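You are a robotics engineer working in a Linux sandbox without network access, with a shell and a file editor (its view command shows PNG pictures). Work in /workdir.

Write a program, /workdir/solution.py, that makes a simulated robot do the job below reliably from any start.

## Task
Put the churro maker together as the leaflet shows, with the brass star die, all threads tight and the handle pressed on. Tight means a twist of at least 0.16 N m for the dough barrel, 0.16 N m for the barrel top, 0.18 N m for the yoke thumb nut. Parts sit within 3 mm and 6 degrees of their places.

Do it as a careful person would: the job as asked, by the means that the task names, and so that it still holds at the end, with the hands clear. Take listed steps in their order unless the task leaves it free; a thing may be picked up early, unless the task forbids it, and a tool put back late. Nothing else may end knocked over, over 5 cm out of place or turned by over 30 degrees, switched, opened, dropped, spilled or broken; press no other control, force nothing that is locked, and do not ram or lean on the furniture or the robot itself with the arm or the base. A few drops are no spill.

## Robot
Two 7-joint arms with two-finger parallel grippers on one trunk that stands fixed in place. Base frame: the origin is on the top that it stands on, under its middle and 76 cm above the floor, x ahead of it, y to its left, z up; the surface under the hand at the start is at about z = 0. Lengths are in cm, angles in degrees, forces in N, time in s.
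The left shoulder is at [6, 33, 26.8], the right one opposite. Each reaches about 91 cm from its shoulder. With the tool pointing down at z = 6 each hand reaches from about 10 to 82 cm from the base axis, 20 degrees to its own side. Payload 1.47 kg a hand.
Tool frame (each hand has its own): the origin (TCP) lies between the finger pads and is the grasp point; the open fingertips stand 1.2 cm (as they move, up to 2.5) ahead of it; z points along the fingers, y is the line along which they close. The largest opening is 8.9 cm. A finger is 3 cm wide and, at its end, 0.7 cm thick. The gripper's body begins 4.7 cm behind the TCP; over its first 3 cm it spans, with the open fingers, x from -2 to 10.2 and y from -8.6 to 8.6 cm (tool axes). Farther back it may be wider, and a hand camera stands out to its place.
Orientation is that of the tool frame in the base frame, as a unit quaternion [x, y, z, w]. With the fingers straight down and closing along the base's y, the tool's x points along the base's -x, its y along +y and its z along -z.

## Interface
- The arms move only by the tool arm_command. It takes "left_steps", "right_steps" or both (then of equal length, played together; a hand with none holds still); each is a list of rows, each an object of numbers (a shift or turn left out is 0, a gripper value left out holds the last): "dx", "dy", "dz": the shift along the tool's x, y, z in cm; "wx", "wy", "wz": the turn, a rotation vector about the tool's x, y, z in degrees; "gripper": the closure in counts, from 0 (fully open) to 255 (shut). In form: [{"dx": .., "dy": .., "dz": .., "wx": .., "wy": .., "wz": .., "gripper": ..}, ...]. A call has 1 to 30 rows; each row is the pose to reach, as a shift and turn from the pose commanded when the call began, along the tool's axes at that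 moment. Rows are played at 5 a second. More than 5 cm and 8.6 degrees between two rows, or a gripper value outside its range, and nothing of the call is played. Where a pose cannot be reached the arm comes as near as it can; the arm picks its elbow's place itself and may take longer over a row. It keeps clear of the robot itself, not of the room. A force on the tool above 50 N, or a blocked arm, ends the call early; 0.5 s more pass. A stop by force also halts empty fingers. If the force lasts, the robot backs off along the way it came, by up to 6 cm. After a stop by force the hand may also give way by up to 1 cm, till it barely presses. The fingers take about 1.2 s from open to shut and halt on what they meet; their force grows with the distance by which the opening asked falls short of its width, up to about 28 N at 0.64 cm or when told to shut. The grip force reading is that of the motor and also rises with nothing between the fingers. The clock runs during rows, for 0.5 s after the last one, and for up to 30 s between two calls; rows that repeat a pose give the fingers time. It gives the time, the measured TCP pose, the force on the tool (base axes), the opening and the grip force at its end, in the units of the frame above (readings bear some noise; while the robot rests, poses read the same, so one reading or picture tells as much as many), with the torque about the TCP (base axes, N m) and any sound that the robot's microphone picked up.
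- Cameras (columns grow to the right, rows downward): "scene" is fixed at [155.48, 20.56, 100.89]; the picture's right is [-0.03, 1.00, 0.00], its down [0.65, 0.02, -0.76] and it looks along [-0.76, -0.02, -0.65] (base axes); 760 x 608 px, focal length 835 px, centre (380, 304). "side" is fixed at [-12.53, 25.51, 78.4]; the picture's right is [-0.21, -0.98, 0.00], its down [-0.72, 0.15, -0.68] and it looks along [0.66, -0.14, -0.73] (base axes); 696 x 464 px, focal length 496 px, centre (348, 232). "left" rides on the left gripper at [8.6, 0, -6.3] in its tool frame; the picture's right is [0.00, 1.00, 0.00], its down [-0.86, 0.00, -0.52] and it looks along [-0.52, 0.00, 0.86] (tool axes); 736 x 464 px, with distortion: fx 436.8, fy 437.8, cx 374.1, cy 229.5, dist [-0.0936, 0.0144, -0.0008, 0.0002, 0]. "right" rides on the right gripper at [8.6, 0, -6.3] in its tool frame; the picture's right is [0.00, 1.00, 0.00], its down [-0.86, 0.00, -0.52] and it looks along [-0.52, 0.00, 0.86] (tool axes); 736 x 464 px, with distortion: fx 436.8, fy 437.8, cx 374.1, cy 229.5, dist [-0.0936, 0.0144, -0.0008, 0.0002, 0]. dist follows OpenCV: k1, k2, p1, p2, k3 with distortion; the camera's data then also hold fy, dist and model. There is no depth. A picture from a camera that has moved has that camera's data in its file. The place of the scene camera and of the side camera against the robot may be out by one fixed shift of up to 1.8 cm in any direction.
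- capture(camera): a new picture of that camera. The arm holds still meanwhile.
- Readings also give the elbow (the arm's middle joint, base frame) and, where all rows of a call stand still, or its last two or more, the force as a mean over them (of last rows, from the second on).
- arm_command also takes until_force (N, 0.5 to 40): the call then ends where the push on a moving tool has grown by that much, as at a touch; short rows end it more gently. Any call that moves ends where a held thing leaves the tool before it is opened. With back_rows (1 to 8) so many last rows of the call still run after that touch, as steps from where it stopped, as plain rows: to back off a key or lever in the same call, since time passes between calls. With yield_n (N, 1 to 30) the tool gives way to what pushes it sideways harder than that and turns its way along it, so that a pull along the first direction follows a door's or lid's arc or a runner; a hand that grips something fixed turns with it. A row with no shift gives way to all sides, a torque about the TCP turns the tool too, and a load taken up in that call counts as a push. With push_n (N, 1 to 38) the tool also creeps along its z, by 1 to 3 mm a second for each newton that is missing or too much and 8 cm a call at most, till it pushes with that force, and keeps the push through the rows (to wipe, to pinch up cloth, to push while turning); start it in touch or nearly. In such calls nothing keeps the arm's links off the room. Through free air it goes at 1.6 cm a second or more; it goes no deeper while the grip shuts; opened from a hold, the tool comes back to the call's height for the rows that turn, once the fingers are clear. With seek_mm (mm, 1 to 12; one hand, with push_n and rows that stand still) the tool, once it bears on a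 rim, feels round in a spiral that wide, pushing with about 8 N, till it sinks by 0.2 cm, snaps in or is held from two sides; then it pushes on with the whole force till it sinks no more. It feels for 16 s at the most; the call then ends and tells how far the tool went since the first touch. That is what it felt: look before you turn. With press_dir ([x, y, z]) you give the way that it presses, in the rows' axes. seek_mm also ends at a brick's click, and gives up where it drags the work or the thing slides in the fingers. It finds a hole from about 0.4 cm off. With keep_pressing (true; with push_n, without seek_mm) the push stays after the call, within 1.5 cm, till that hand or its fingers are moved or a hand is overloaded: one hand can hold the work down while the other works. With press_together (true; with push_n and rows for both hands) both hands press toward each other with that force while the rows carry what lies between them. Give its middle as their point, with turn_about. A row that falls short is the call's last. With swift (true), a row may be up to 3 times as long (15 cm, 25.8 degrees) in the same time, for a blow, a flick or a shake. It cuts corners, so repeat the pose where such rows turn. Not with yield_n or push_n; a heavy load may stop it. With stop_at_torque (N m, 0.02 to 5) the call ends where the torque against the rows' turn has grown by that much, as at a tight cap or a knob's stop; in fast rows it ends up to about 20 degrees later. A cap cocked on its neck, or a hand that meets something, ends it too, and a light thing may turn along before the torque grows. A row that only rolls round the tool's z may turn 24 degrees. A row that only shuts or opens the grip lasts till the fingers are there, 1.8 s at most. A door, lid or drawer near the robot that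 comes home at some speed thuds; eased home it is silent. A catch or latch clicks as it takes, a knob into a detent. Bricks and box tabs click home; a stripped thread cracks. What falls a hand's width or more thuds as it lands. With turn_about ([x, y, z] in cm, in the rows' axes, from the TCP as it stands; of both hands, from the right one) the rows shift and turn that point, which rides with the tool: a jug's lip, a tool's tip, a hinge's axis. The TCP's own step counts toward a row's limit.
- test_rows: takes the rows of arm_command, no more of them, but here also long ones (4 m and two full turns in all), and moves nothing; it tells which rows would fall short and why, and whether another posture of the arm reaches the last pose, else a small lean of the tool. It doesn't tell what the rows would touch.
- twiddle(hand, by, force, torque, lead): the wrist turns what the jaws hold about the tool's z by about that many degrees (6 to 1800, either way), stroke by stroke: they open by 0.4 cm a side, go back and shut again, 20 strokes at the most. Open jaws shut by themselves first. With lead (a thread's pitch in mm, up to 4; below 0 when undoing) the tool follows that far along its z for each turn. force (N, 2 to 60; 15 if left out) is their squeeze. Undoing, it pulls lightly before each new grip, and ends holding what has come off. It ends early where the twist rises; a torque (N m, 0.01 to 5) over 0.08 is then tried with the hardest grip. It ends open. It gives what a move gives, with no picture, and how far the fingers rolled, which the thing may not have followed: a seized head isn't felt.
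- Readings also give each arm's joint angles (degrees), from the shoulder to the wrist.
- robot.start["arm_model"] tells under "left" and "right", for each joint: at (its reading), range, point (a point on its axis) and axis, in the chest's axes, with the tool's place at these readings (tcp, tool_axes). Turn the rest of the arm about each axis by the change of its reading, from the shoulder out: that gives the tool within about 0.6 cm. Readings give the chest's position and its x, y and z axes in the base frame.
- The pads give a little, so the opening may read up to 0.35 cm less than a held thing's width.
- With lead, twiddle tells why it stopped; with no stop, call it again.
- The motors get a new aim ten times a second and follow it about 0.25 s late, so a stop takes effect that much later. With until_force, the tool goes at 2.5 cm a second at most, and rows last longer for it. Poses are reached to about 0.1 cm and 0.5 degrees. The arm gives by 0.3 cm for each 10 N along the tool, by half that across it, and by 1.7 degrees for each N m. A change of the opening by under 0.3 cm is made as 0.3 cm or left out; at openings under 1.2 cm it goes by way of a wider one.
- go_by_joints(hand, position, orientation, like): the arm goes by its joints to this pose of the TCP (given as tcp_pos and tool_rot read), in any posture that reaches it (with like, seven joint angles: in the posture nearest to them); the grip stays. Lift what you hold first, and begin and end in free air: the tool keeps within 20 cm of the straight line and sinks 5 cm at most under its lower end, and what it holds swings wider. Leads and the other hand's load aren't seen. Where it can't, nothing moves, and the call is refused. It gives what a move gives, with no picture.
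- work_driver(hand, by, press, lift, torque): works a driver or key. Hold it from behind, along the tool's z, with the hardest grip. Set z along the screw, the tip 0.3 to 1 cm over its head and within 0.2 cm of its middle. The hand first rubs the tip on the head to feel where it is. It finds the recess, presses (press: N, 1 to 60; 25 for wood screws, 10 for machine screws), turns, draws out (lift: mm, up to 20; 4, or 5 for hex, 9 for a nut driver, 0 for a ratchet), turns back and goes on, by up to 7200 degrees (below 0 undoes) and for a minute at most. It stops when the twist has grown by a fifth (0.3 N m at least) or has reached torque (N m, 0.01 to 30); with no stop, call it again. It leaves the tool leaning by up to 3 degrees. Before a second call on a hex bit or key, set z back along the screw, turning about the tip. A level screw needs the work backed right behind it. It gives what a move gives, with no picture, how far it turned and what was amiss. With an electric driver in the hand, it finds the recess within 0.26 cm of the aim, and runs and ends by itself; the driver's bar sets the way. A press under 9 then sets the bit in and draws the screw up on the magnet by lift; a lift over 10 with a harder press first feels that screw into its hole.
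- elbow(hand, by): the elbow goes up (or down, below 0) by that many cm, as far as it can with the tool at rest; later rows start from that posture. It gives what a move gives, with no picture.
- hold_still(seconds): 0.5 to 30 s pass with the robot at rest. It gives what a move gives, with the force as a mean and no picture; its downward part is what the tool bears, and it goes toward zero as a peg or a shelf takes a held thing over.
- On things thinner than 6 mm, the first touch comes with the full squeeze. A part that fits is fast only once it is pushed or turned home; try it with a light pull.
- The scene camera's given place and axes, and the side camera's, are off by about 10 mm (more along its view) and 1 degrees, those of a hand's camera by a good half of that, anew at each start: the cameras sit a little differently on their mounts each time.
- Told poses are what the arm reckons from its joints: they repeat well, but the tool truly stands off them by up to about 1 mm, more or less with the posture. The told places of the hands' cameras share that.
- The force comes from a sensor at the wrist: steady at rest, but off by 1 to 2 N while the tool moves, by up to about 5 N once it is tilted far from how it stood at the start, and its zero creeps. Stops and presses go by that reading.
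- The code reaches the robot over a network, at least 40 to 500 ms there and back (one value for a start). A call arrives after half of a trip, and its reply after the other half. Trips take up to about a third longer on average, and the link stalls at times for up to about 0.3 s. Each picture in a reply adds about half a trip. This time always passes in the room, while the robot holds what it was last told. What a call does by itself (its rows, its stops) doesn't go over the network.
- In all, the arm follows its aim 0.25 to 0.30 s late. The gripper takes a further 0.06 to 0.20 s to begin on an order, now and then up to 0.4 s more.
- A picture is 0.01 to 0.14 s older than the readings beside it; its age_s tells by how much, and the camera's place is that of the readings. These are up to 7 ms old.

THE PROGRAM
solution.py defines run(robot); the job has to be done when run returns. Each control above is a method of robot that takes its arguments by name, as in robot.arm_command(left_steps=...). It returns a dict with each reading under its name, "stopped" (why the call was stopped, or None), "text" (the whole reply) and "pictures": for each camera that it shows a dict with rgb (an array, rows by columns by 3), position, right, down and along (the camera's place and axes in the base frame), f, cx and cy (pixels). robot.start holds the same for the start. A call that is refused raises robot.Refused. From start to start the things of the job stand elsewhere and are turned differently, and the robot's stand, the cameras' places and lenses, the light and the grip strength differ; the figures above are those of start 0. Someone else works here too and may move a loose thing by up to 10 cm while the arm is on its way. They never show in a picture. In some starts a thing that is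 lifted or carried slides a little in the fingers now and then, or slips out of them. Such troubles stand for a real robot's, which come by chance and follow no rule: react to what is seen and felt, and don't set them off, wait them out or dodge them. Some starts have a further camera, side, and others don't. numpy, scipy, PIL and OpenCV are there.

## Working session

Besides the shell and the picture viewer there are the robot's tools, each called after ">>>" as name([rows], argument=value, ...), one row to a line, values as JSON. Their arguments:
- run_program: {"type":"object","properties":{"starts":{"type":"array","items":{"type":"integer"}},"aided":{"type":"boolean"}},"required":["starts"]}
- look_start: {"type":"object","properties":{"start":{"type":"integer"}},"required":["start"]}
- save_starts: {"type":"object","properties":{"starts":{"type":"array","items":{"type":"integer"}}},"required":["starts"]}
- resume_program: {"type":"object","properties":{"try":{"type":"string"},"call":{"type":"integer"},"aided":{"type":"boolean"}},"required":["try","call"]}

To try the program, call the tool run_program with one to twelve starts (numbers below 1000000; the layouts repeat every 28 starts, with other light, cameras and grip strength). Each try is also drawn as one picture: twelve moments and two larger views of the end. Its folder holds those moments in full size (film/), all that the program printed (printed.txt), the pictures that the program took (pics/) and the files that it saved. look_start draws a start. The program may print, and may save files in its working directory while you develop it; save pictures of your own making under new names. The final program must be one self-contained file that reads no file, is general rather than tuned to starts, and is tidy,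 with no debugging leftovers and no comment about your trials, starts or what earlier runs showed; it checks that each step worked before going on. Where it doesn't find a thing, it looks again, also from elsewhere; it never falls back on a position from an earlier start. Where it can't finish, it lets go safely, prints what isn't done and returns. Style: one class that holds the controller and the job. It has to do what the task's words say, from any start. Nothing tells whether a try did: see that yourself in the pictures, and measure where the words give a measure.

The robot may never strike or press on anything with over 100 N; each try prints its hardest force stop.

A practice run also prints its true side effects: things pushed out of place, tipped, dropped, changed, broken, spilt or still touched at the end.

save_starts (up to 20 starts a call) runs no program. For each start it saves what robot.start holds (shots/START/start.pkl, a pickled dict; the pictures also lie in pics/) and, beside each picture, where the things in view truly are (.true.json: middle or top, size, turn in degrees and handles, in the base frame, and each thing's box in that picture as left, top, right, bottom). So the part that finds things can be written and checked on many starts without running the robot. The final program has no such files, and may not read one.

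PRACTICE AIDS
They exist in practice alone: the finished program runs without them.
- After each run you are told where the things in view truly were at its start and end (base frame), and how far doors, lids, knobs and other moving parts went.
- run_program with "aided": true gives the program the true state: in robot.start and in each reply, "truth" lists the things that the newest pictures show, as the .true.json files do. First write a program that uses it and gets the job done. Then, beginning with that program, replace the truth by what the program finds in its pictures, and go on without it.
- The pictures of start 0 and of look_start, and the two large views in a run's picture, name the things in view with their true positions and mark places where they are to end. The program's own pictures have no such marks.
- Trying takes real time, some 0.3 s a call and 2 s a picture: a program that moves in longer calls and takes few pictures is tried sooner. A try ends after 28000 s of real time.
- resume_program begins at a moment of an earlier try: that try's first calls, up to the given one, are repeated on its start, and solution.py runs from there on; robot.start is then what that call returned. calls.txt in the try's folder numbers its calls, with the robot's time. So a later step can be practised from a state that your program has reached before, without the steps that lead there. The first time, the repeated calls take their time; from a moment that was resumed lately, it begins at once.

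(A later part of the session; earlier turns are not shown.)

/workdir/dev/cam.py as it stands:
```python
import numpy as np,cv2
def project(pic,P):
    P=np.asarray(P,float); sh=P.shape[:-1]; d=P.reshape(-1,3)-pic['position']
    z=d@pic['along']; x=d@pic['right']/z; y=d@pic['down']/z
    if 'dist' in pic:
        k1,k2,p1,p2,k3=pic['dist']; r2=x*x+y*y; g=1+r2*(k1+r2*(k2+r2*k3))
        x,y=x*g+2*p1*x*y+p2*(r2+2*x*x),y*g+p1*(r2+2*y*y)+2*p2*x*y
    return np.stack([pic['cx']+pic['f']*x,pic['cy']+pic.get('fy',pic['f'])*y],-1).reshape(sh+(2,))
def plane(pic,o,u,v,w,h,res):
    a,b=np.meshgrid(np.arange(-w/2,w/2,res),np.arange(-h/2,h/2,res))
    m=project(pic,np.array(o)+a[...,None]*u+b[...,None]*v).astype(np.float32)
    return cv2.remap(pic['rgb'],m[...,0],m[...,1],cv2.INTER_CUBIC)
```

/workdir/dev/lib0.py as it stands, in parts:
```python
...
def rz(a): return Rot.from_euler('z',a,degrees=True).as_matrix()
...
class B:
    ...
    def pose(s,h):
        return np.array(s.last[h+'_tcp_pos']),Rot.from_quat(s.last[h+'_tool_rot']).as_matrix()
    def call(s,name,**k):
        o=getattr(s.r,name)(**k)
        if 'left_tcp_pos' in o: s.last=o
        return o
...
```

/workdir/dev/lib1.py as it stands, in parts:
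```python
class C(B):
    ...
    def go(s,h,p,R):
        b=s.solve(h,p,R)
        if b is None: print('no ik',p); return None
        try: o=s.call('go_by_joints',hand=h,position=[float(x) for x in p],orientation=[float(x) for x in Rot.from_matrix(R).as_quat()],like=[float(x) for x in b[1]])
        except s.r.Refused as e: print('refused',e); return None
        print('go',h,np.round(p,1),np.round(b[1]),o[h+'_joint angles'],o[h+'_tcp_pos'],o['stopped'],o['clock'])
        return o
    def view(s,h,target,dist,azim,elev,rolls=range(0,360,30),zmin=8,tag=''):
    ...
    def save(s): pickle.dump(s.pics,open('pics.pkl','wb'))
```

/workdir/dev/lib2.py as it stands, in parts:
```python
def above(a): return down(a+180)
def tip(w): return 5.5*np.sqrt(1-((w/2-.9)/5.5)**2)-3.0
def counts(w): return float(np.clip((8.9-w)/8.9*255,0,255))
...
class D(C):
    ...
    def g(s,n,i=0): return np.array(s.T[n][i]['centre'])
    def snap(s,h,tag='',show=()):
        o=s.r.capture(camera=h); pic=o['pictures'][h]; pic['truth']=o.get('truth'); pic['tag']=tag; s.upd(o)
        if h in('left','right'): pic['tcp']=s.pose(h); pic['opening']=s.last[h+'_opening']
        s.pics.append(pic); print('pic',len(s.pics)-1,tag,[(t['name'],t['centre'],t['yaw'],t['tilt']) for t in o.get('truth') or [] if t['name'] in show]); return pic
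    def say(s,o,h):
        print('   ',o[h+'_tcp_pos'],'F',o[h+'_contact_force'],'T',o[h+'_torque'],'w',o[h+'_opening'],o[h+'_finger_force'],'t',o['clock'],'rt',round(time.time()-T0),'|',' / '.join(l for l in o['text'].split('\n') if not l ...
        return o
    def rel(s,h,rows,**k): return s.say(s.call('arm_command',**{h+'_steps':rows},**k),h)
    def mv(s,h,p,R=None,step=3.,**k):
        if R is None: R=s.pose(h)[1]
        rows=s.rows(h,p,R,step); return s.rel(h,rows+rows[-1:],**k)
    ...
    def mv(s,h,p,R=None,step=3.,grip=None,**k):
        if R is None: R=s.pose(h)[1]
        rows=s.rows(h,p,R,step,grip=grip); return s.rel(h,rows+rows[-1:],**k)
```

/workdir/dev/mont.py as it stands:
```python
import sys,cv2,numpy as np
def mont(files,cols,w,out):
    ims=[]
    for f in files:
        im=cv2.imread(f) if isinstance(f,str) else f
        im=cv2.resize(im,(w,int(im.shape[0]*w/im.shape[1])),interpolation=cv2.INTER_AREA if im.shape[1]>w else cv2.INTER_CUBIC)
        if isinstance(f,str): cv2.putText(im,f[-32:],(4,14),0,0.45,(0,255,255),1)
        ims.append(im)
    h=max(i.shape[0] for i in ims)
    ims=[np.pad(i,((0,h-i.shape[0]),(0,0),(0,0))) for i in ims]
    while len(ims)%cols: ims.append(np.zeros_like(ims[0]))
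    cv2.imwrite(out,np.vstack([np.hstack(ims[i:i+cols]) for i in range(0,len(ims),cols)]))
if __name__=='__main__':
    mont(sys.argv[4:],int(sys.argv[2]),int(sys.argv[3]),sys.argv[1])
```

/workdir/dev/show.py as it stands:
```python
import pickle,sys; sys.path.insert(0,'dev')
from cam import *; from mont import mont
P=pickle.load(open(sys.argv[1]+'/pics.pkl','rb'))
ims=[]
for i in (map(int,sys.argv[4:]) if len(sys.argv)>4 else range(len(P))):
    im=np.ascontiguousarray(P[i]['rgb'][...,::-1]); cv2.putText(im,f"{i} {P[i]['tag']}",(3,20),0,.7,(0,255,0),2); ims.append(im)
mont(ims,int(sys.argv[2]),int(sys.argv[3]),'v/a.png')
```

View /workdir/v/a.png

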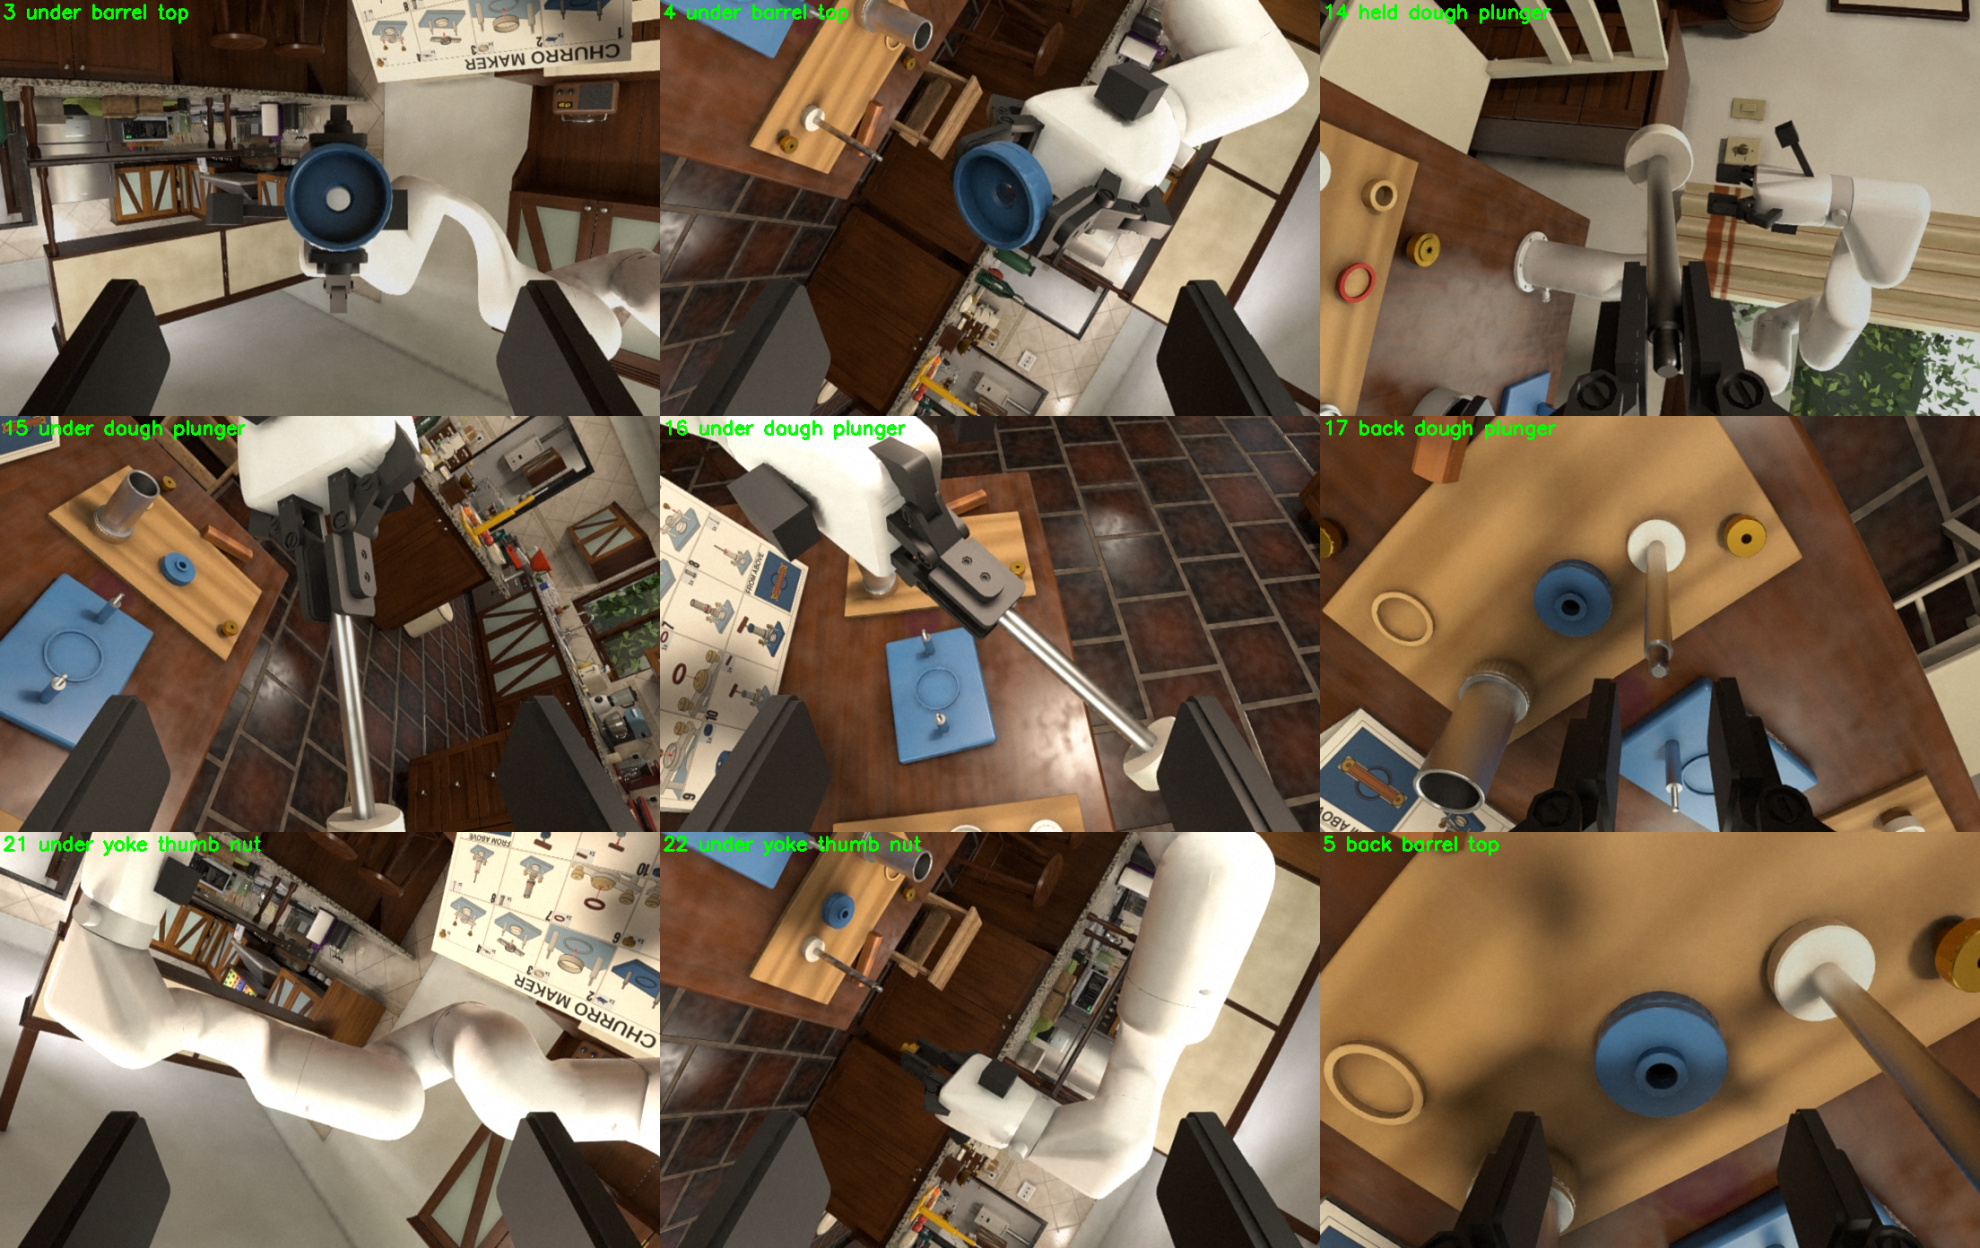

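```bash
cd /workdir; cat > dev/t.py <<'E'
import pickle,sys; sys.path.insert(0,'dev')
from cam import *; from mont import mont
P=pickle.load(open('runs/007_start20/pics.pkl','rb')); Q=pickle.load(open('runs/007_start11/pics.pkl','rb'));L=pickle.load(open('runs/004_start0/pics.pkl','rb'))
def crop(p,u,v,w): return cv2.resize(cv2.getRectSubPix(p['rgb'][...,::-1].copy(),(2*w,2*w),(u,v)),(400,400),interpolation=cv2.INTER_CUBIC)
ims=[crop(P[14],385,380,55),crop(P[17],378,265,35),crop(Q[20],405,375,55),crop(Q[21],405,375,55)]
ims=[np.clip((i/255.)**.6*255,0,255).astype(np.uint8) for i in ims]
mont(ims,4,400,'v/a.png')
E
python3 dev/t.py
cat >> dev/lib2.py <<'E'
    def bring(s,h,name,a,w,dz,to,R2,hi=20,g=255,pre=None,back=6):
        for k in range(5):
            t=s.T[name][0]; near=np.array(t['centre']); aa=a if a is not None else (t['yaw']+90)%180-90; R=above(aa)
            z=t['foot_top_z'][0]+dz+tip(w)
            s.go(h,[near[0],near[1],max(20,z+back)],R); s.snap(h,'over '+name)
            t=min(s.T[name],key=lambda t:np.linalg.norm(np.array(t['centre'])-near)); p=t['centre']
            if np.linalg.norm(p-near)>1: continue
            q=np.array([p[0],p[1],z])
            s.mv(h,q,R,2,grip=counts(min(8.9,pre or w+2))); s.rel(h,[{'gripper':g}])
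            end=np.array(to)+[0,0,dz+tip(w)]; top=max(hi,end[2]+1)
            ok=not s.mv(h,[q[0],q[1],min(top,24)],R)['stopped']
            if ok and top>24: ok=not s.mv(h,[.5*(q[0]+end[0]),.5*(q[1]+end[1]),top],R)['stopped']
            ok=ok and not s.go(h,[end[0],end[1],top],R2)['stopped'] and not s.mv(h,end,R2)['stopped']
            if ok: s.snap(h,name+' held',[name]); return end
            s.rel(h,[{'gripper':0}]); s.mv(h,s.pose(h)[0]*[1,1,0]+[0,0,max(24,s.pose(h)[0][2])]); s.snap('scene','lost',[name])
        raise SystemExit
E
cat > dev/e1.py <<'E'
import sys
def run(robot):
    sys.stdout=open('log.txt','w',buffering=1)
    b=D(robot); h='left'
    try: (A if b.g('churro maker stand')[0]>45 else Bx)(b,h)
    finally: b.pics=[p for p in b.pics if 'over' not in p['tag'] and 'lost' not in p['tag']][-36:]; b.save()
def A(b,h):
    b.go('right',[25,-45,35],above(-20))
    S=b.g('churro maker stand')*[1,1,0]; ya=b.T['churro maker stand'][0]['yaw']; u=rz(ya)[:,0]; Z=np.array([0,0,1.])
    R=above(ya); e=b.bring(h,'two-armed yoke',None,5.8,.2,S+9.3*Z,R)
    b.mv(h,e-3.3*Z,R,.4,until_force=4); b.rel(h,[{'gripper':counts(7)}]); b.mv(h,S+20*Z,R); b.snap(h,'yoke set',['two-armed yoke','churro maker stand'])
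    e=b.bring(h,'star die',-30,4.4,2.35,S+8.7*Z,R)
    b.mv(h,e-3.3*Z,R,.4,until_force=3); b.rel(h,[{'gripper':counts(5.6)}]); b.mv(h,S+20*Z,R); b.snap(h,'die set',['star die'])
    e=b.bring(h,'die gasket',-30,4.4,-.05,S+9.9*Z,R,g=counts(4.2))
    b.mv(h,e-1.3*Z,R,.2,until_force=2); b.snap(h,'gasket held',['die gasket']); b.rel(h,[{'gripper':counts(5.6)}]); b.mv(h,S+20*Z,R); b.snap(h,'gasket set',['die gasket'])
    R=above(-60); e=b.bring(h,'dough barrel',10,4.7,8,S+10*Z,R)
    b.mv(h,e-3*Z,R,.3,until_force=3); b.snap(h,'barrel held',['dough barrel'])
    for i in range(3):
        o=b.say(b.call('twiddle',hand=h,by=360,lead=2.0,torque=0.24),h); b.snap(h,'barrel tw',['dough barrel','churro maker stand','die gasket','two-armed yoke'])
        if o['stopped']: break
    b.mv(h,S+30*Z); b.snap(h,'barrel set')
    R=above(0); e=b.bring(h,'dough plunger',10,1.2,11.4,S+19.6*Z,R,pre=4)
    b.mv(h,e-4*Z,R,.4,until_force=5); b.mv(h,e-12*Z,R,.5,until_force=5); b.snap(h,'plunger held',['dough plunger'])
    b.rel(h,[{'gripper':counts(4)}]); b.mv(h,S+33*Z,R); b.snap(h,'plunger set',['dough plunger'])
    e=b.bring(h,'barrel top',10,5.6,.3,S+24.6*Z,R)
    b.mv(h,e-8*Z,R,.4,until_force=3); b.snap(h,'top held',['barrel top'])
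    for i in range(3):
        o=b.say(b.call('twiddle',hand=h,by=360,lead=2.0,torque=0.22),h); b.snap(h,'top tw',['barrel top','dough barrel','dough plunger'])
        if o['stopped']: break
    b.mv(h,S+33*Z); b.snap(h,'top set')
    R=above(ya); e=b.bring(h,'cross handle',None,2.2,.3,S+24.6*Z,R)
    b.mv(h,e-3*Z,R,.2,until_force=4); b.snap(h,'handle held',['cross handle','dough plunger'])
    for f in (8,8,8):
        b.rel(h,[{'dz':.1*i} for i in range(1,16)],until_force=f); b.snap(h,'handle held',['cross handle','dough plunger'])
    b.rel(h,[{'dz':-.1*i} for i in range(1,20)]); b.snap(h,'handle pulled',['cross handle','dough plunger'])
    b.rel(h,[{'wz':10*i} for i in range(1,4)]); b.snap(h,'handle turned',['cross handle','dough plunger'])
    b.rel(h,[{'gripper':counts(4)}]); b.mv(h,S+36*Z,R); b.snap(h,'end',['cross handle','dough plunger'])
def Bx(b,h):
    b.go('right',[25,-45,35],above(-20))
    S=b.g('churro maker stand')*[1,1,0]; ya=b.T['churro maker stand'][0]['yaw']; u=rz(ya)[:,0]; Z=np.array([0,0,1.])
    R=above(ya); e=b.bring(h,'two-armed yoke',None,5.8,.2,S+9.3*Z,R)
    b.mv(h,e-3.3*Z,R,.4,until_force=4); b.rel(h,[{'gripper':counts(7)}]); b.mv(h,S+20*Z,R); b.snap(h,'yoke set',['two-armed yoke','churro maker stand'])
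    b.T['yoke thumb nut'].sort(key=lambda t:t['centre'][0])
    R=above(150); e=b.bring(h,'yoke thumb nut',0,2.6,.9,S+6.2*u+9.3*Z,R)
    b.mv(h,e-2*Z,R,.2,until_force=3); b.snap(h,'nut held',['yoke thumb nut'])
    for k in range(9):
        o=b.rel(h,[{'wz':24*i,'dz':.1*24*i/360} for i in range(1,13)],stop_at_torque=.12); print(o['left_joint angles'])
        if o['stopped']: break
        b.rel(h,[{'gripper':counts(3.5)}]*3+[{'wz':-24*i} for i in range(1,13)]+[{'wz':-288},{'wz':-288,'gripper':255}])
        if k%2==0: b.snap(h,'nut',['yoke thumb nut'])
    b.snap(h,'nut',['yoke thumb nut','churro maker stand'])
    for k in range(6): b.rel(h,[{'wz':2*i} for i in (1,2,3,4,4,4,4)])
    b.snap(h,'nut',['yoke thumb nut','churro maker stand'])
    b.rel(h,[{'gripper':counts(4)}]); b.mv(h,S+24*Z)
    e=b.bring(h,'cross handle',None,2.2,.3,[58,20,25],above(0))
    Rl=above(0)@Rot.from_euler('x',75,degrees=True).as_matrix()
    if Rl[1,2]>0: Rl=above(0)@Rot.from_euler('x',-75,degrees=True).as_matrix()
    b.go(h,[48,15,40],Rl); c=np.array([48,15,40])+Rl[:,2]*2
    for az,el in ((90,-10),(50,10)): b.view('right',c,22,az,el,tag='under')
E
cat dev/lib0.py dev/kin.py dev/arm.py dev/lib1.py dev/lib2.py dev/e1.py > solution.py
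```

```text
(no output)
```

View /workdir/v/a.png

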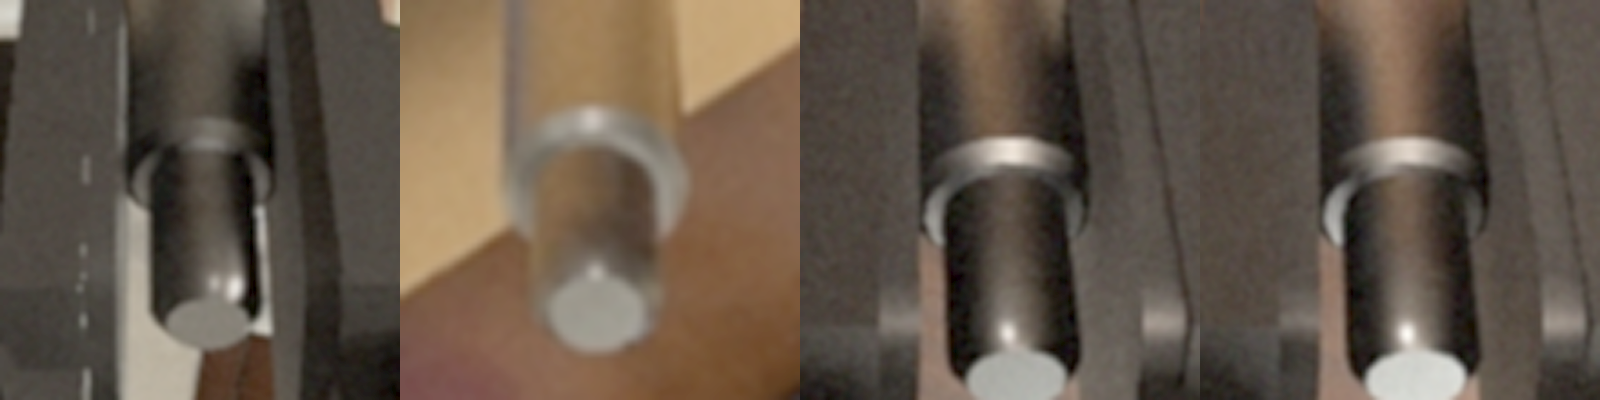

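>>> run_program(starts=[39,13], aided=true)

```text
start 39: the program ran to its end; ended at 373 s after 114 calls; force stops 0; side effects: none; picture: runs/008_start39/film.png
truly, at the start (base frame, cm): churro maker stand middle [51.0, 26.1, 4.4], turned 45.0 degrees; drip saucer middle [35.5, 9.5, 1.7], turned 48.0 degrees; two-armed yoke middle [16.3, 9.9, 1.8], turned 52.0 degrees; star die middle [34.1, -6.1, 2.5], turned 88.0 degrees; die gasket middle [28.8, 2.1, 1.9], turned 48.0 degrees; dough plunger middle [72.3, 45.6, 8.2], turned 33.0 degrees; yoke thumb nut middle [69.5, 32.9, 2.0], turned 48.0 degrees; yoke thumb nut middle [79.8, 41.5, 2.0], turned 101.0 degrees; dough barrel middle [55.4, 48.7, 6.4], turned 48.0 degrees; barrel top middle [62.9, 42.0, 2.0], turned 48.0 degrees; cross handle middle [71.2, 53.1, 2.0], turned 140.0 degrees; churro maker leaflet middle [29.4, 55.1, 13.3], turned 41.0 degrees; plain die middle [43.0, 2.9, 2.6], turned 48.0 degrees; churro die board middle [31.4, 6.5, 1.2], turned 48.0 degrees
truly, at the end (base frame, cm): churro maker stand middle [51.0, 26.1, 4.4], turned 45.0 degrees; drip saucer middle [35.5, 9.5, 1.7], turned 48.0 degrees; two-armed yoke middle [51.0, 26.1, 7.5], turned 45.0 degrees; star die middle [51.0, 26.1, 7.8], turned 165.0 degrees; die gasket middle [28.8, 2.0, 1.9], turned 48.0 degrees; dough plunger middle [51.0, 26.1, 16.6], turned -7.0 degrees; yoke thumb nut middle [69.5, 32.9, 2.0], turned 48.0 degrees; yoke thumb nut middle [79.8, 41.5, 2.0], turned 101.0 degrees; dough barrel middle [51.0, 26.1, 13.2], turned -21.0 degrees; barrel top middle [51.0, 26.1, 18.8], turned 38.0 degrees; cross handle middle [51.0, 26.1, 23.8], turned -165.0 degrees; plain die middle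 [43.0, 2.9, 2.6], turned 48.0 degrees; churro barrel board middle [65.9, 45.4, 0.7], turned 48.0 degrees; churro maker leaflet middle [29.4, 55.1, 13.3], turned 41.0 degrees

start 13: the program ran to its end; ended at 159 s after 68 calls; force stops 0; side effects: cp handle is still touched; picture: runs/008_start13/film.png
truly, at the start (base frame, cm): churro maker stand middle [41.5, 32.1, 4.4], turned 18.0 degrees; drip saucer middle [33.3, 13.9, 1.7], turned 54.0 degrees; two-armed yoke middle [16.4, 15.6, 1.8], turned 2.0 degrees; star die middle [29.5, -3.1, 1.6], turned -86.0 degrees; die gasket middle [27.4, 5.9, 1.9], turned 54.0 degrees; dough plunger middle [54.1, 63.4, 8.2], turned 54.0 degrees; yoke thumb nut middle [62.6, 44.5, 2.0], turned 97.0 degrees; yoke thumb nut middle [72.0, 54.7, 2.0], turned 3.0 degrees; dough barrel middle [49.3, 55.1, 6.4], turned 54.0 degrees; barrel top middle [69.6, 41.9, 2.0], turned 147.0 degrees; cross handle middle [66.0, 62.7, 1.8], turned -67.0 degrees; plain die middle [41.3, 8.0, 2.6], turned 54.0 degrees; churro maker leaflet middle [23.0, 59.3, 13.3], turned 58.0 degrees; churro die board middle [29.5, 10.5, 1.2], turned 54.0 degrees; churro barrel board middle [60.1, 52.9, 0.7], turned 54.0 degrees
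truly, at the end (base frame, cm): churro maker stand middle [41.5, 32.1, 4.4], turned 18.0 degrees; drip saucer middle [33.3, 13.9, 1.7], turned 54.0 degrees; two-armed yoke middle [16.4, 15.6, 1.8], turned 2.0 degrees; star die middle [29.5, -3.1, 1.6], turned -86.0 degrees; die gasket middle [27.4, 5.9, 1.9], turned 54.0 degrees; dough plunger middle [54.8, 63.8, 8.2], turned 53.0 degrees; yoke thumb nut middle [47.4, 34.0, 8.7], turned -37.0 degrees; yoke thumb nut middle [72.5, 54.7, 2.0], turned 1.0 degrees; dough barrel middle [49.8, 55.6, 6.4], turned 53.0 degrees; barrel top middle [69.8, 41.9, 2.0], turned 146.0 degrees; cross handle middle [47.9, 13.4, 39.6], turned 4.0 degrees; plain die middle [41.3, 8.0, 2.6], turned 54.0 degrees; churro die board middle [29.5, 10.5, 1.2], turned 54.0 degrees
```

```bash
cd /workdir; for r in runs/008*; do cat $r/log.txt | sed 's/stopped in row \([0-9]*\) (left hand): the force on the tool changed.*/TOUCH \1/' | grep -v '^go\|\[\]$' | grep -v 'F \[-\?0\.[0-9], -\?0\.[0-9], -\?[01]\.[0-9]\].*| $' | cut -c1-200; done
```

```text
    [16.44, 15.65, 19.95] F [0.0, 0.4, 0.0] T [-0.07, -0.01, 0.0] w 7.8 0.0 t 8.4 rt 7 | the left upper arm leant on something, up to 53 N / hardest press of base, trunk or arm so far: 51 N / stops so
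    [16.42, 15.67, 19.91] F [0.1, -0.1, 0.2] T [0.0, 0.0, 0.0] w 0.0 20.6 t 10.7 rt 10 | the left upper arm leant on something, up to 39 N / hardest press of base, trunk or arm so far: 51 N / stops so
    [16.46, 15.58, 19.97] F [-0.1, 0.4, -0.2] T [-0.07, -0.02, 0.0] w 0.0 21.1 t 11.8 rt 11 | the left upper arm leant on something, up to 37 N / hardest press of base, trunk or arm so far: 51 N / sto
    [41.53, 32.1, 11.62] F [0.0, 0.3, 0.1] T [-0.05, 0.0, -0.01] w 0.0 21.0 t 16.3 rt 16 | hardest press of base, trunk or arm so far: 51 N / stops so far: 1
pic 1 two-armed yoke held [('two-armed yoke', [16.4, 15.6, 1.8], 2.0, 0)]
    [41.51, 32.07, 8.35] F [0.1, -0.1, -0.1] T [0.0, 0.01, 0.0] w 0.0 20.9 t 19.4 rt 19 | hardest press of base, trunk or arm so far: 51 N / stops so far: 1
    [41.5, 32.07, 8.33] F [0.2, 0.0, -0.2] T [0.0, 0.03, 0.0] w 7.04 0.0 t 21.4 rt 21 | hardest press of base, trunk or arm so far: 51 N / stops so far: 1
    [41.49, 32.17, 20.04] F [0.2, 0.1, -0.2] T [-0.03, 0.02, 0.0] w 7.04 0.2 t 23.1 rt 22 | hardest press of base, trunk or arm so far: 51 N / stops so far: 1
pic 2 yoke set [('churro maker stand', [41.5, 32.1, 4.4], 18.0, 0), ('two-armed yoke', [16.4, 15.6, 1.8], 2.0, 0)]
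    [62.58, 44.45, 4.27] F [0.1, 0.3, -0.2] T [-0.05, 0.02, 0.01] w 4.63 0.1 t 28.4 rt 28 | hardest press of base, trunk or arm so far: 51 N / stops so far: 1
    [62.59, 44.45, 4.29] F [0.1, 0.3, -0.3] T [-0.04, 0.03, 0.02] w 2.56 27.7 t 30.0 rt 29 | hardest press of base, trunk or arm so far: 51 N / stops so far: 1
    [62.61, 44.56, 20.11] F [0.1, 0.0, -0.5] T [-0.01, 0.01, -0.01] w 2.56 27.5 t 32.2 rt 32 | hardest press of base, trunk or arm so far: 51 N / stops so far: 1
    [47.39, 34.04, 12.61] F [0.0, -0.3, -0.2] T [0.04, 0.0, 0.01] w 2.56 27.7 t 37.8 rt 39 | hardest press of base, trunk or arm so far: 51 N / stops so far: 1
pic 4 yoke thumb nut held [('yoke thumb nut', [47.5, 34.0, 10.3], -112.0, 1), ('yoke thumb nut', [72.0, 54.7, 2.0], 3.0, 0)]
    [47.39, 34.03, 11.99] F [-0.1, 0.3, 0.0] T [-0.07, 0.04, 0.01] w 2.56 28.2 t 39.9 rt 42 | hardest press of base, trunk or arm so far: 51 N / stops so far: 1 / TOUCH 5
pic 5 nut held [('yoke thumb nut', [47.5, 34.0, 9.7], -112.0, 0), ('yoke thumb nut', [72.0, 54.7, 2.0], 3.0, 0)]
    [47.37, 34.01, 11.96] F [-0.2, -0.9, 0.0] T [-0.01, 0.04, 0.0] w 2.56 27.6 t 43.4 rt 48 | hardest press of base, trunk or arm so far: 51 N / stops so far: 1
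[-3.6, -1.1, 2.1, 137.7, 0.0, 43.5, -139.3]
    [47.34, 33.98, 11.94] F [-1.1, -2.1, 0.2] T [-0.05, 0.04, 0.01] w 2.56 28.0 t 49.1 rt 53 | hardest press of base, trunk or arm so far: 51 N / stops so far: 1
pic 6 nut [('yoke thumb nut', [47.4, 34.0, 9.3], -37.0, 0), ('yoke thumb nut', [72.0, 54.7, 2.0], 3.0, 0)]
    [47.35, 34.04, 11.84] F [0.0, -0.7, 0.0] T [-0.05, 0.01, 0.02] w 2.56 27.9 t 52.5 rt 59 | hardest press of base, trunk or arm so far: 51 N / stops so far: 1
[-2.1, -1.2, 0.6, 138.1, 0.0, 43.1, -139.3]
    [47.37, 34.0, 11.82] F [-0.6, -1.5, 0.5] T [-0.07, 0.05, 0.0] w 2.39 27.7 t 58.0 rt 63 | hardest press of base, trunk or arm so far: 51 N / stops so far: 1
    [47.36, 34.05, 11.75] F [-0.3, 0.1, 0.1] T [-0.23, 0.0, -0.01] w 2.39 27.7 t 61.2 rt 68 | hardest press of base, trunk or arm so far: 51 N / stops so far: 1
[-1.2, -1.0, -0.1, 138.0, -0.2, 43.1, -139.1]
    [47.39, 34.0, 11.76] F [-0.7, -1.8, 0.4] T [-0.02, 0.04, 0.01] w 2.6 26.9 t 66.7 rt 73 | hardest press of base, trunk or arm so far: 51 N / stops so far: 1
pic 7 nut [('yoke thumb nut', [47.4, 34.0, 9.1], 109.0, 0), ('yoke thumb nut', [72.0, 54.7, 2.0], 3.0, 0)]
    [47.35, 34.07, 11.69] F [0.2, -0.9, 0.0] T [-0.03, 0.02, 0.01] w 2.6 27.7 t 70.2 rt 78 | hardest press of base, trunk or arm so far: 51 N / stops so far: 1
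[-0.8, -1.0, -0.7, 138.1, 0.0, 42.7, -139.2]
    [47.4, 33.99, 11.66] F [-0.1, -0.3, 0.5] T [-0.03, 0.04, 0.02] w 2.52 27.7 t 75.5 rt 82 | hardest press of base, trunk or arm so far: 51 N / stops so far: 1
    [47.34, 34.05, 11.58] F [0.0, -0.8, 0.0] T [-0.03, 0.04, 0.02] w 2.52 27.7 t 78.6 rt 87 | hardest press of base, trunk or arm so far: 51 N / stops so far: 1
[-0.6, -0.9, -0.9, 138.2, 0.0, 42.6, -139.5]
    [47.34, 34.01, 11.63] F [-1.3, -1.7, 0.5] T [-0.05, 0.02, -0.01] w 2.52 27.0 t 84.0 rt 91 | hardest press of base, trunk or arm so far: 51 N / stops so far: 1
pic 8 nut [('yoke thumb nut', [47.4, 34.0, 9.0], -107.0, 0), ('yoke thumb nut', [72.0, 54.7, 2.0], 3.0, 0)]
    [47.26, 33.95, 11.56] F [-2.2, -2.8, 1.0] T [-0.09, 0.01, 0.02] w 2.39 27.6 t 87.8 rt 97 | hardest press of base, trunk or arm so far: 51 N / stops so far: 1
[-0.1, -1.0, -1.2, 138.3, 0.1, 42.6, -139.4]
    [47.38, 33.99, 11.54] F [-0.9, -1.8, 0.3] T [-0.1, 0.06, -0.01] w 2.6 27.7 t 93.8 rt 101 | hardest press of base, trunk or arm so far: 51 N / stops so far: 1
    [47.36, 34.05, 11.47] F [-0.3, -0.8, 0.1] T [0.02, 0.0, 0.02] w 2.6 28.1 t 97.3 rt 106 | hardest press of base, trunk or arm so far: 51 N / stops so far: 1
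[-0.1, -0.7, -1.3, 138.2, 0.0, 42.4, -139.5]
    [47.35, 34.0, 11.47] F [-0.6, -2.0, 0.6] T [-0.07, 0.07, 0.01] w 2.52 28.0 t 102.9 rt 110 | hardest press of base, trunk or arm so far: 51 N / stops so far: 1
pic 9 nut [('yoke thumb nut', [47.4, 34.0, 8.8], 46.0, 0), ('yoke thumb nut', [72.0, 54.7, 2.0], 3.0, 0)]
    [47.35, 34.04, 11.36] F [-1.9, -2.2, 0.9] T [-0.04, 0.05, 0.01] w 2.52 28.2 t 106.4 rt 115 | hardest press of base, trunk or arm so far: 51 N / stops so far: 1
[-0.3, -0.5, -1.2, 138.2, 0.1, 42.4, -139.5]
    [47.37, 33.99, 11.36] F [-0.2, -1.1, 0.7] T [-0.02, 0.04, -0.01] w 2.52 27.9 t 111.8 rt 119 | hardest press of base, trunk or arm so far: 51 N / stops so far: 1
    [47.4, 34.03, 11.34] F [0.1, -0.3, -0.3] T [0.0, 0.01, -0.19] w 2.39 27.5 t 114.5 rt 123 | hardest press of base, trunk or arm so far: 51 N / stops so far: 1 / stopped in row 8 (left hand): the to
[-0.6, -0.4, -0.7, 138.1, -0.3, 42.4, -3.5]
pic 10 nut [('churro maker stand', [41.5, 32.1, 4.4], 18.0, 0), ('yoke thumb nut', [47.4, 34.0, 8.7], -25.0, 0), ('yoke thumb nut', [72.0, 54.7, 2.0], 3.0, 0)]
    [47.4, 34.02, 11.34] F [0.6, -0.1, 0.1] T [-0.07, 0.07, 0.22] w 2.39 27.3 t 117.0 rt 127 | hardest press of base, trunk or arm so far: 51 N / stops so far: 1
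    [47.41, 34.0, 11.34] F [0.4, -0.4, 0.0] T [-0.08, 0.01, 0.46] w 2.44 27.8 t 119.2 rt 129 | hardest press of base, trunk or arm so far: 51 N / stops so far: 1
    [47.4, 34.0, 11.33] F [0.4, -0.5, -0.2] T [0.0, 0.09, 0.35] w 2.52 27.7 t 121.3 rt 132 | hardest press of base, trunk or arm so far: 51 N / stops so far: 1
    [47.39, 33.98, 11.32] F [0.6, -0.3, -0.1] T [-0.06, 0.05, 0.25] w 2.6 28.0 t 123.5 rt 134 | hardest press of base, trunk or arm so far: 51 N / stops so far: 1
    [47.38, 33.98, 11.32] F [-0.1, -0.6, 0.2] T [-0.04, 0.02, 0.13] w 2.6 28.5 t 125.7 rt 137 | hardest press of base, trunk or arm so far: 51 N / stops so far: 1
    [47.35, 33.95, 11.31] F [0.3, -2.6, -0.6] T [-0.13, 0.12, 0.01] w 2.52 28.0 t 127.8 rt 139 | hardest press of base, trunk or arm so far: 51 N / stops so far: 1
pic 11 nut [('churro maker stand', [41.5, 32.1, 4.4], 18.0, 0), ('yoke thumb nut', [47.4, 34.0, 8.7], -37.0, 0), ('yoke thumb nut', [72.0, 54.7, 2.0], 3.0, 0)]
    [47.38, 33.99, 11.31] F [0.4, 0.3, -0.1] T [-0.04, 0.05, 0.0] w 4.05 0.1 t 129.5 rt 142 | hardest press of base, trunk or arm so far: 51 N / stops so far: 1
    [41.5, 32.16, 24.02] F [0.3, 0.3, -0.3] T [-0.05, 0.04, -0.01] w 4.05 0.0 t 131.5 rt 143 | hardest press of base, trunk or arm so far: 51 N / stops so far: 1
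    [66.12, 62.65, 3.25] F [-1.9, -0.6, 6.9] T [-0.16, 0.22, 0.0] w 4.12 1.7 t 137.9 rt 149 | hardest press of base, trunk or arm so far: 51 N / stops so far: 1
    [66.09, 62.62, 3.37] F [-3.2, -2.4, 8.9] T [-0.16, 0.21, -0.02] w 2.2 27.6 t 139.5 rt 154 | hardest press of base, trunk or arm so far: 51 N / stops so far: 1
    [65.85, 62.88, 23.4] F [0.0, 0.0, -0.4] T [0.01, -0.01, 0.0] w 2.2 28.2 t 142.7 rt 160 | hardest press of base, trunk or arm so far: 51 N / stops so far: 1
    [61.96, 41.35, 28.88] F [0.4, 0.6, -0.3] T [-0.09, 0.04, -0.01] w 2.2 27.8 t 145.2 rt 163 | hardest press of base, trunk or arm so far: 51 N / stops so far: 1
    [58.02, 20.11, 27.84] F [0.4, 0.1, 0.0] T [-0.02, 0.06, 0.0] w 2.2 27.4 t 149.0 rt 168 | hardest press of base, trunk or arm so far: 51 N / stops so far: 1
pic 13 cross handle held [('cross handle', [58.0, 20.1, 26.4], 0.0, 6)]
pic 14 under 150
pic 15 under 240
pic 1 two-armed yoke held [('two-armed yoke', [51.1, 26.1, 10.2], 45.0, 0)]
    [51.11, 26.14, 10.94] F [-0.7, 0.0, 0.4] T [-0.02, 0.0, 0.02] w 5.8 27.7 t 21.9 rt 24 | TOUCH 4
pic 2 yoke set [('churro maker stand', [51.0, 26.1, 4.4], 45.0, 0), ('two-armed yoke', [51.0, 26.1, 7.5], 45.0, 0)]
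    [34.11, -6.05, 20.07] F [-0.1, -0.2, -2.0] T [0.02, -0.02, 0.0] w 4.4 27.3 t 35.2 rt 39 | 
pic 4 star die held [('star die', [51.0, 26.2, 10.5], 163.0, 3)]
    [50.99, 26.16, 10.84] F [0.0, -0.2, -1.7] T [0.03, 0.0, 0.0] w 4.4 27.0 t 43.6 rt 49 | TOUCH 9
pic 5 die set [('star die', [51.0, 26.0, 7.8], 163.0, 0)]
pic 7 die gasket held [('die gasket', [28.8, 2.0, 1.9], 48.0, 0)]
    [50.95, 26.03, 11.34] F [0.2, -0.3, 0.3] T [0.03, -0.03, 0.0] w 4.2 0.3 t 62.6 rt 68 | TOUCH 7
pic 8 gasket held [('die gasket', [28.8, 2.0, 1.9], 48.0, 0)]
pic 9 gasket set [('die gasket', [28.8, 2.0, 1.9], 48.0, 0)]
pic 11 dough barrel held [('dough barrel', [51.0, 26.1, 15.6], -22.0, 0)]
    [51.04, 26.1, 18.62] F [-0.3, -0.6, -1.6] T [0.0, -0.07, 0.01] w 4.64 27.9 t 82.0 rt 90 | TOUCH 9
pic 12 barrel held [('dough barrel', [51.0, 26.1, 13.8], -22.0, 0)]
    [51.04, 26.17, 18.45] F [0.0, -0.1, 0.2] T [0.01, 0.0, 0.0] w 7.0 0.0 t 112.9 rt 123 | fingers rolled: 360.0 / strokes: 4
pic 13 barrel tw [('churro maker stand', [51.0, 26.1, 4.4], 45.0, 0), ('two-armed yoke', [51.0, 26.1, 7.5], 44.0, 0), ('die gasket', [28.8, 2.0, 1.9], 48.0, 0), ('dough barrel', [51.0, 26.1, 13.6], -2
    [50.95, 26.24, 18.27] F [0.1, -0.1, 0.4] T [0.02, 0.01, 0.01] w 7.0 0.2 t 144.1 rt 158 | fingers rolled: 360.0 / strokes: 4
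pic 14 barrel tw [('churro maker stand', [51.0, 26.1, 4.4], 45.0, 0), ('two-armed yoke', [51.0, 26.1, 7.5], 44.0, 0), ('die gasket', [28.8, 2.0, 1.9], 48.0, 0), ('dough barrel', [51.0, 26.1, 13.4], -2
    [50.98, 26.25, 18.12] F [0.0, -0.3, 0.1] T [0.04, 0.0, -0.01] w 6.95 0.1 t 183.9 rt 206 | fingers rolled: 320.0 / strokes: 5 / stopped: the twist at the wrist rose to the torque asked for
pic 15 barrel tw [('churro maker stand', [51.0, 26.1, 4.4], 45.0, 0), ('two-armed yoke', [51.0, 26.1, 7.5], 45.0, 0), ('die gasket', [28.8, 2.0, 1.9], 48.0, 0), ('dough barrel', [51.0, 26.1, 13.2], -2
pic 18 dough plunger held [('dough plunger', [51.1, 26.1, 27.0], 23.0, 1)]
    [51.05, 26.1, 23.18] F [0.2, 0.4, 0.3] T [0.12, -0.1, -0.01] w 1.21 28.7 t 207.5 rt 236 | TOUCH 15
pic 19 plunger held [('dough plunger', [51.0, 26.0, 16.6], 23.0, 1)]
pic 20 plunger set [('dough plunger', [50.9, 26.0, 16.6], 23.0, 0)]
pic 22 barrel top held [('barrel top', [51.0, 26.1, 25.7], 38.0, 0)]
    [50.97, 26.11, 20.73] F [-0.6, 0.3, 0.7] T [0.08, -0.06, 0.01] w 5.56 27.2 t 232.8 rt 272 | TOUCH 18
pic 23 top held [('barrel top', [51.0, 26.0, 19.4], 38.0, 0)]
    [50.94, 26.13, 20.59] F [-0.1, 0.1, 0.4] T [-0.02, -0.01, 0.0] w 7.0 0.0 t 262.3 rt 317 | fingers rolled: 360.0 / strokes: 4
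pic 24 top tw [('dough plunger', [50.9, 26.0, 16.6], 23.0, 0), ('dough barrel', [51.0, 26.1, 13.2], -21.0, 0), ('barrel top', [51.0, 26.1, 19.2], 38.0, 0)]
    [50.98, 26.1, 20.44] F [-0.3, 0.0, 0.2] T [0.02, -0.04, 0.0] w 7.0 0.1 t 292.3 rt 363 | fingers rolled: 360.0 / strokes: 4
pic 25 top tw [('dough plunger', [51.0, 26.0, 16.6], 22.0, 0), ('dough barrel', [51.0, 26.0, 13.2], -21.0, 0), ('barrel top', [51.0, 26.0, 19.0], 38.0, 0)]
    [50.95, 26.17, 20.25] F [0.0, -0.4, 0.5] T [0.06, 0.0, 0.0] w 6.92 0.3 t 329.6 rt 425 | fingers rolled: 340.0 / strokes: 5 / stopped: the twist at the wrist rose to the torque asked for
pic 26 top tw [('dough plunger', [50.9, 26.0, 16.6], 23.0, 0), ('dough barrel', [51.0, 26.1, 13.2], -21.0, 0), ('barrel top', [51.0, 26.1, 18.8], 38.0, 0)]
pic 29 cross handle held [('cross handle', [50.9, 26.0, 25.7], -135.0, 0)]
    [51.0, 26.12, 25.66] F [-0.2, -0.2, 1.5] T [0.08, 0.05, 0.0] w 2.19 28.2 t 352.7 rt 459 | TOUCH 11
pic 30 handle held [('dough plunger', [50.9, 26.0, 16.6], 23.0, 0), ('cross handle', [51.0, 26.0, 23.9], -135.0, 0)]
    [51.06, 26.1, 25.54] F [-0.6, -0.1, 1.3] T [0.07, 0.08, 0.0] w 2.19 28.2 t 355.6 rt 466 | heard: snap / TOUCH 8
pic 31 handle held [('dough plunger', [51.0, 26.0, 16.6], 23.0, 0), ('cross handle', [51.0, 26.0, 23.8], -135.0, 0)]
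    [51.06, 26.09, 25.54] F [-0.7, 0.0, 1.1] T [0.07, 0.0, 0.0] w 2.19 27.7 t 358.3 rt 472 | TOUCH 7
pic 32 handle held [('dough plunger', [51.0, 26.0, 16.6], 23.0, 0), ('cross handle', [51.0, 26.0, 23.8], -135.0, 0)]
    [51.05, 26.09, 25.53] F [-0.4, 0.1, 0.9] T [0.07, -0.02, 0.0] w 2.19 28.0 t 360.9 rt 478 | TOUCH 7
pic 33 handle held [('dough plunger', [51.0, 26.0, 16.6], 23.0, 0), ('cross handle', [51.0, 26.0, 23.8], -135.0, 0)]
pic 34 handle pulled [('dough plunger', [50.9, 26.1, 18.5], 23.0, 1), ('cross handle', [51.0, 26.0, 25.7], -135.0, 1)]
pic 35 handle turned [('dough plunger', [51.0, 26.1, 18.5], -7.0, 1), ('cross handle', [51.0, 26.0, 25.7], -165.0, 1)]
pic 36 end [('dough plunger', [51.0, 26.1, 16.6], -7.0, 0), ('cross handle', [51.0, 26.1, 23.8], -165.0, 0)]
```

```bash
cd /workdir
grep '^go' runs/008_start13/log.txt | head -3 | cut -c1-400; sed -n 4p runs/008_start13/log.txt | cut -c100-500; ls runs/008_start13/film; python3 dev/show.py runs/008_start13 2 736 14 15; cp v/a.png v/b.png; python3 dev/mont.py v/c.png 2 736 $(ls runs/008_start13/film/* | sed -n 2p) shots/13/pics/000_side.png;  python3 dev/mont.py v/a.png 1 1472 v/b.png v/c.png
```

```text
go right [ 25 -45  35] [-29. -49.  -2. 136.  -1.  94. -10.] [-27.9, -49.3, -2.6, 135.8, -1.9, 93.7, -9.4] [24.96, -45.01, 35.04] None 3.3
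go left [16.4 15.6 20. ] [ 45. -60.  12. 164.  11.  76.  50.] [44.1, -60.3, 12.8, 164.3, 11.4, 75.8, 49.3] [16.31, 15.58, 19.98] None 6.2
go left [41.5 32.1 20. ] [ -1. -20.   3. 142.   1.  58.  19.] [-1.2, -20.4, 2.4, 142.1, 1.1, 58.4, 18.5] [41.48, 32.13, 19.99] None 14.8
pper arm leant on something, up to 53 N / hardest press of base, trunk or arm so far: 51 N / stops so far: 1 / stopped in row 1 (left hand): the arm was blocked (upper arm on something outside); the commanded pose is now the measured one
00_0s.png
01_12s.png
02_26s.png
03_38s.png
04_49s.png
05_67s.png
06_75s.png
07_94s.png
08_112s.png
09_126s.png
10_143s.png
11_159s.pngTraceback (most recent call last):
  File "/workdir/dev/show.py", line 6, in <module>
    im=np.ascontiguousarray(P[i]['rgb'][...,::-1]); cv2.putText(im,f"{i} {P[i]['tag']}",(3,20),0,.7,(0,255,0),2); ims.append(im)
                            ~^^^
IndexError: list index out of range
```

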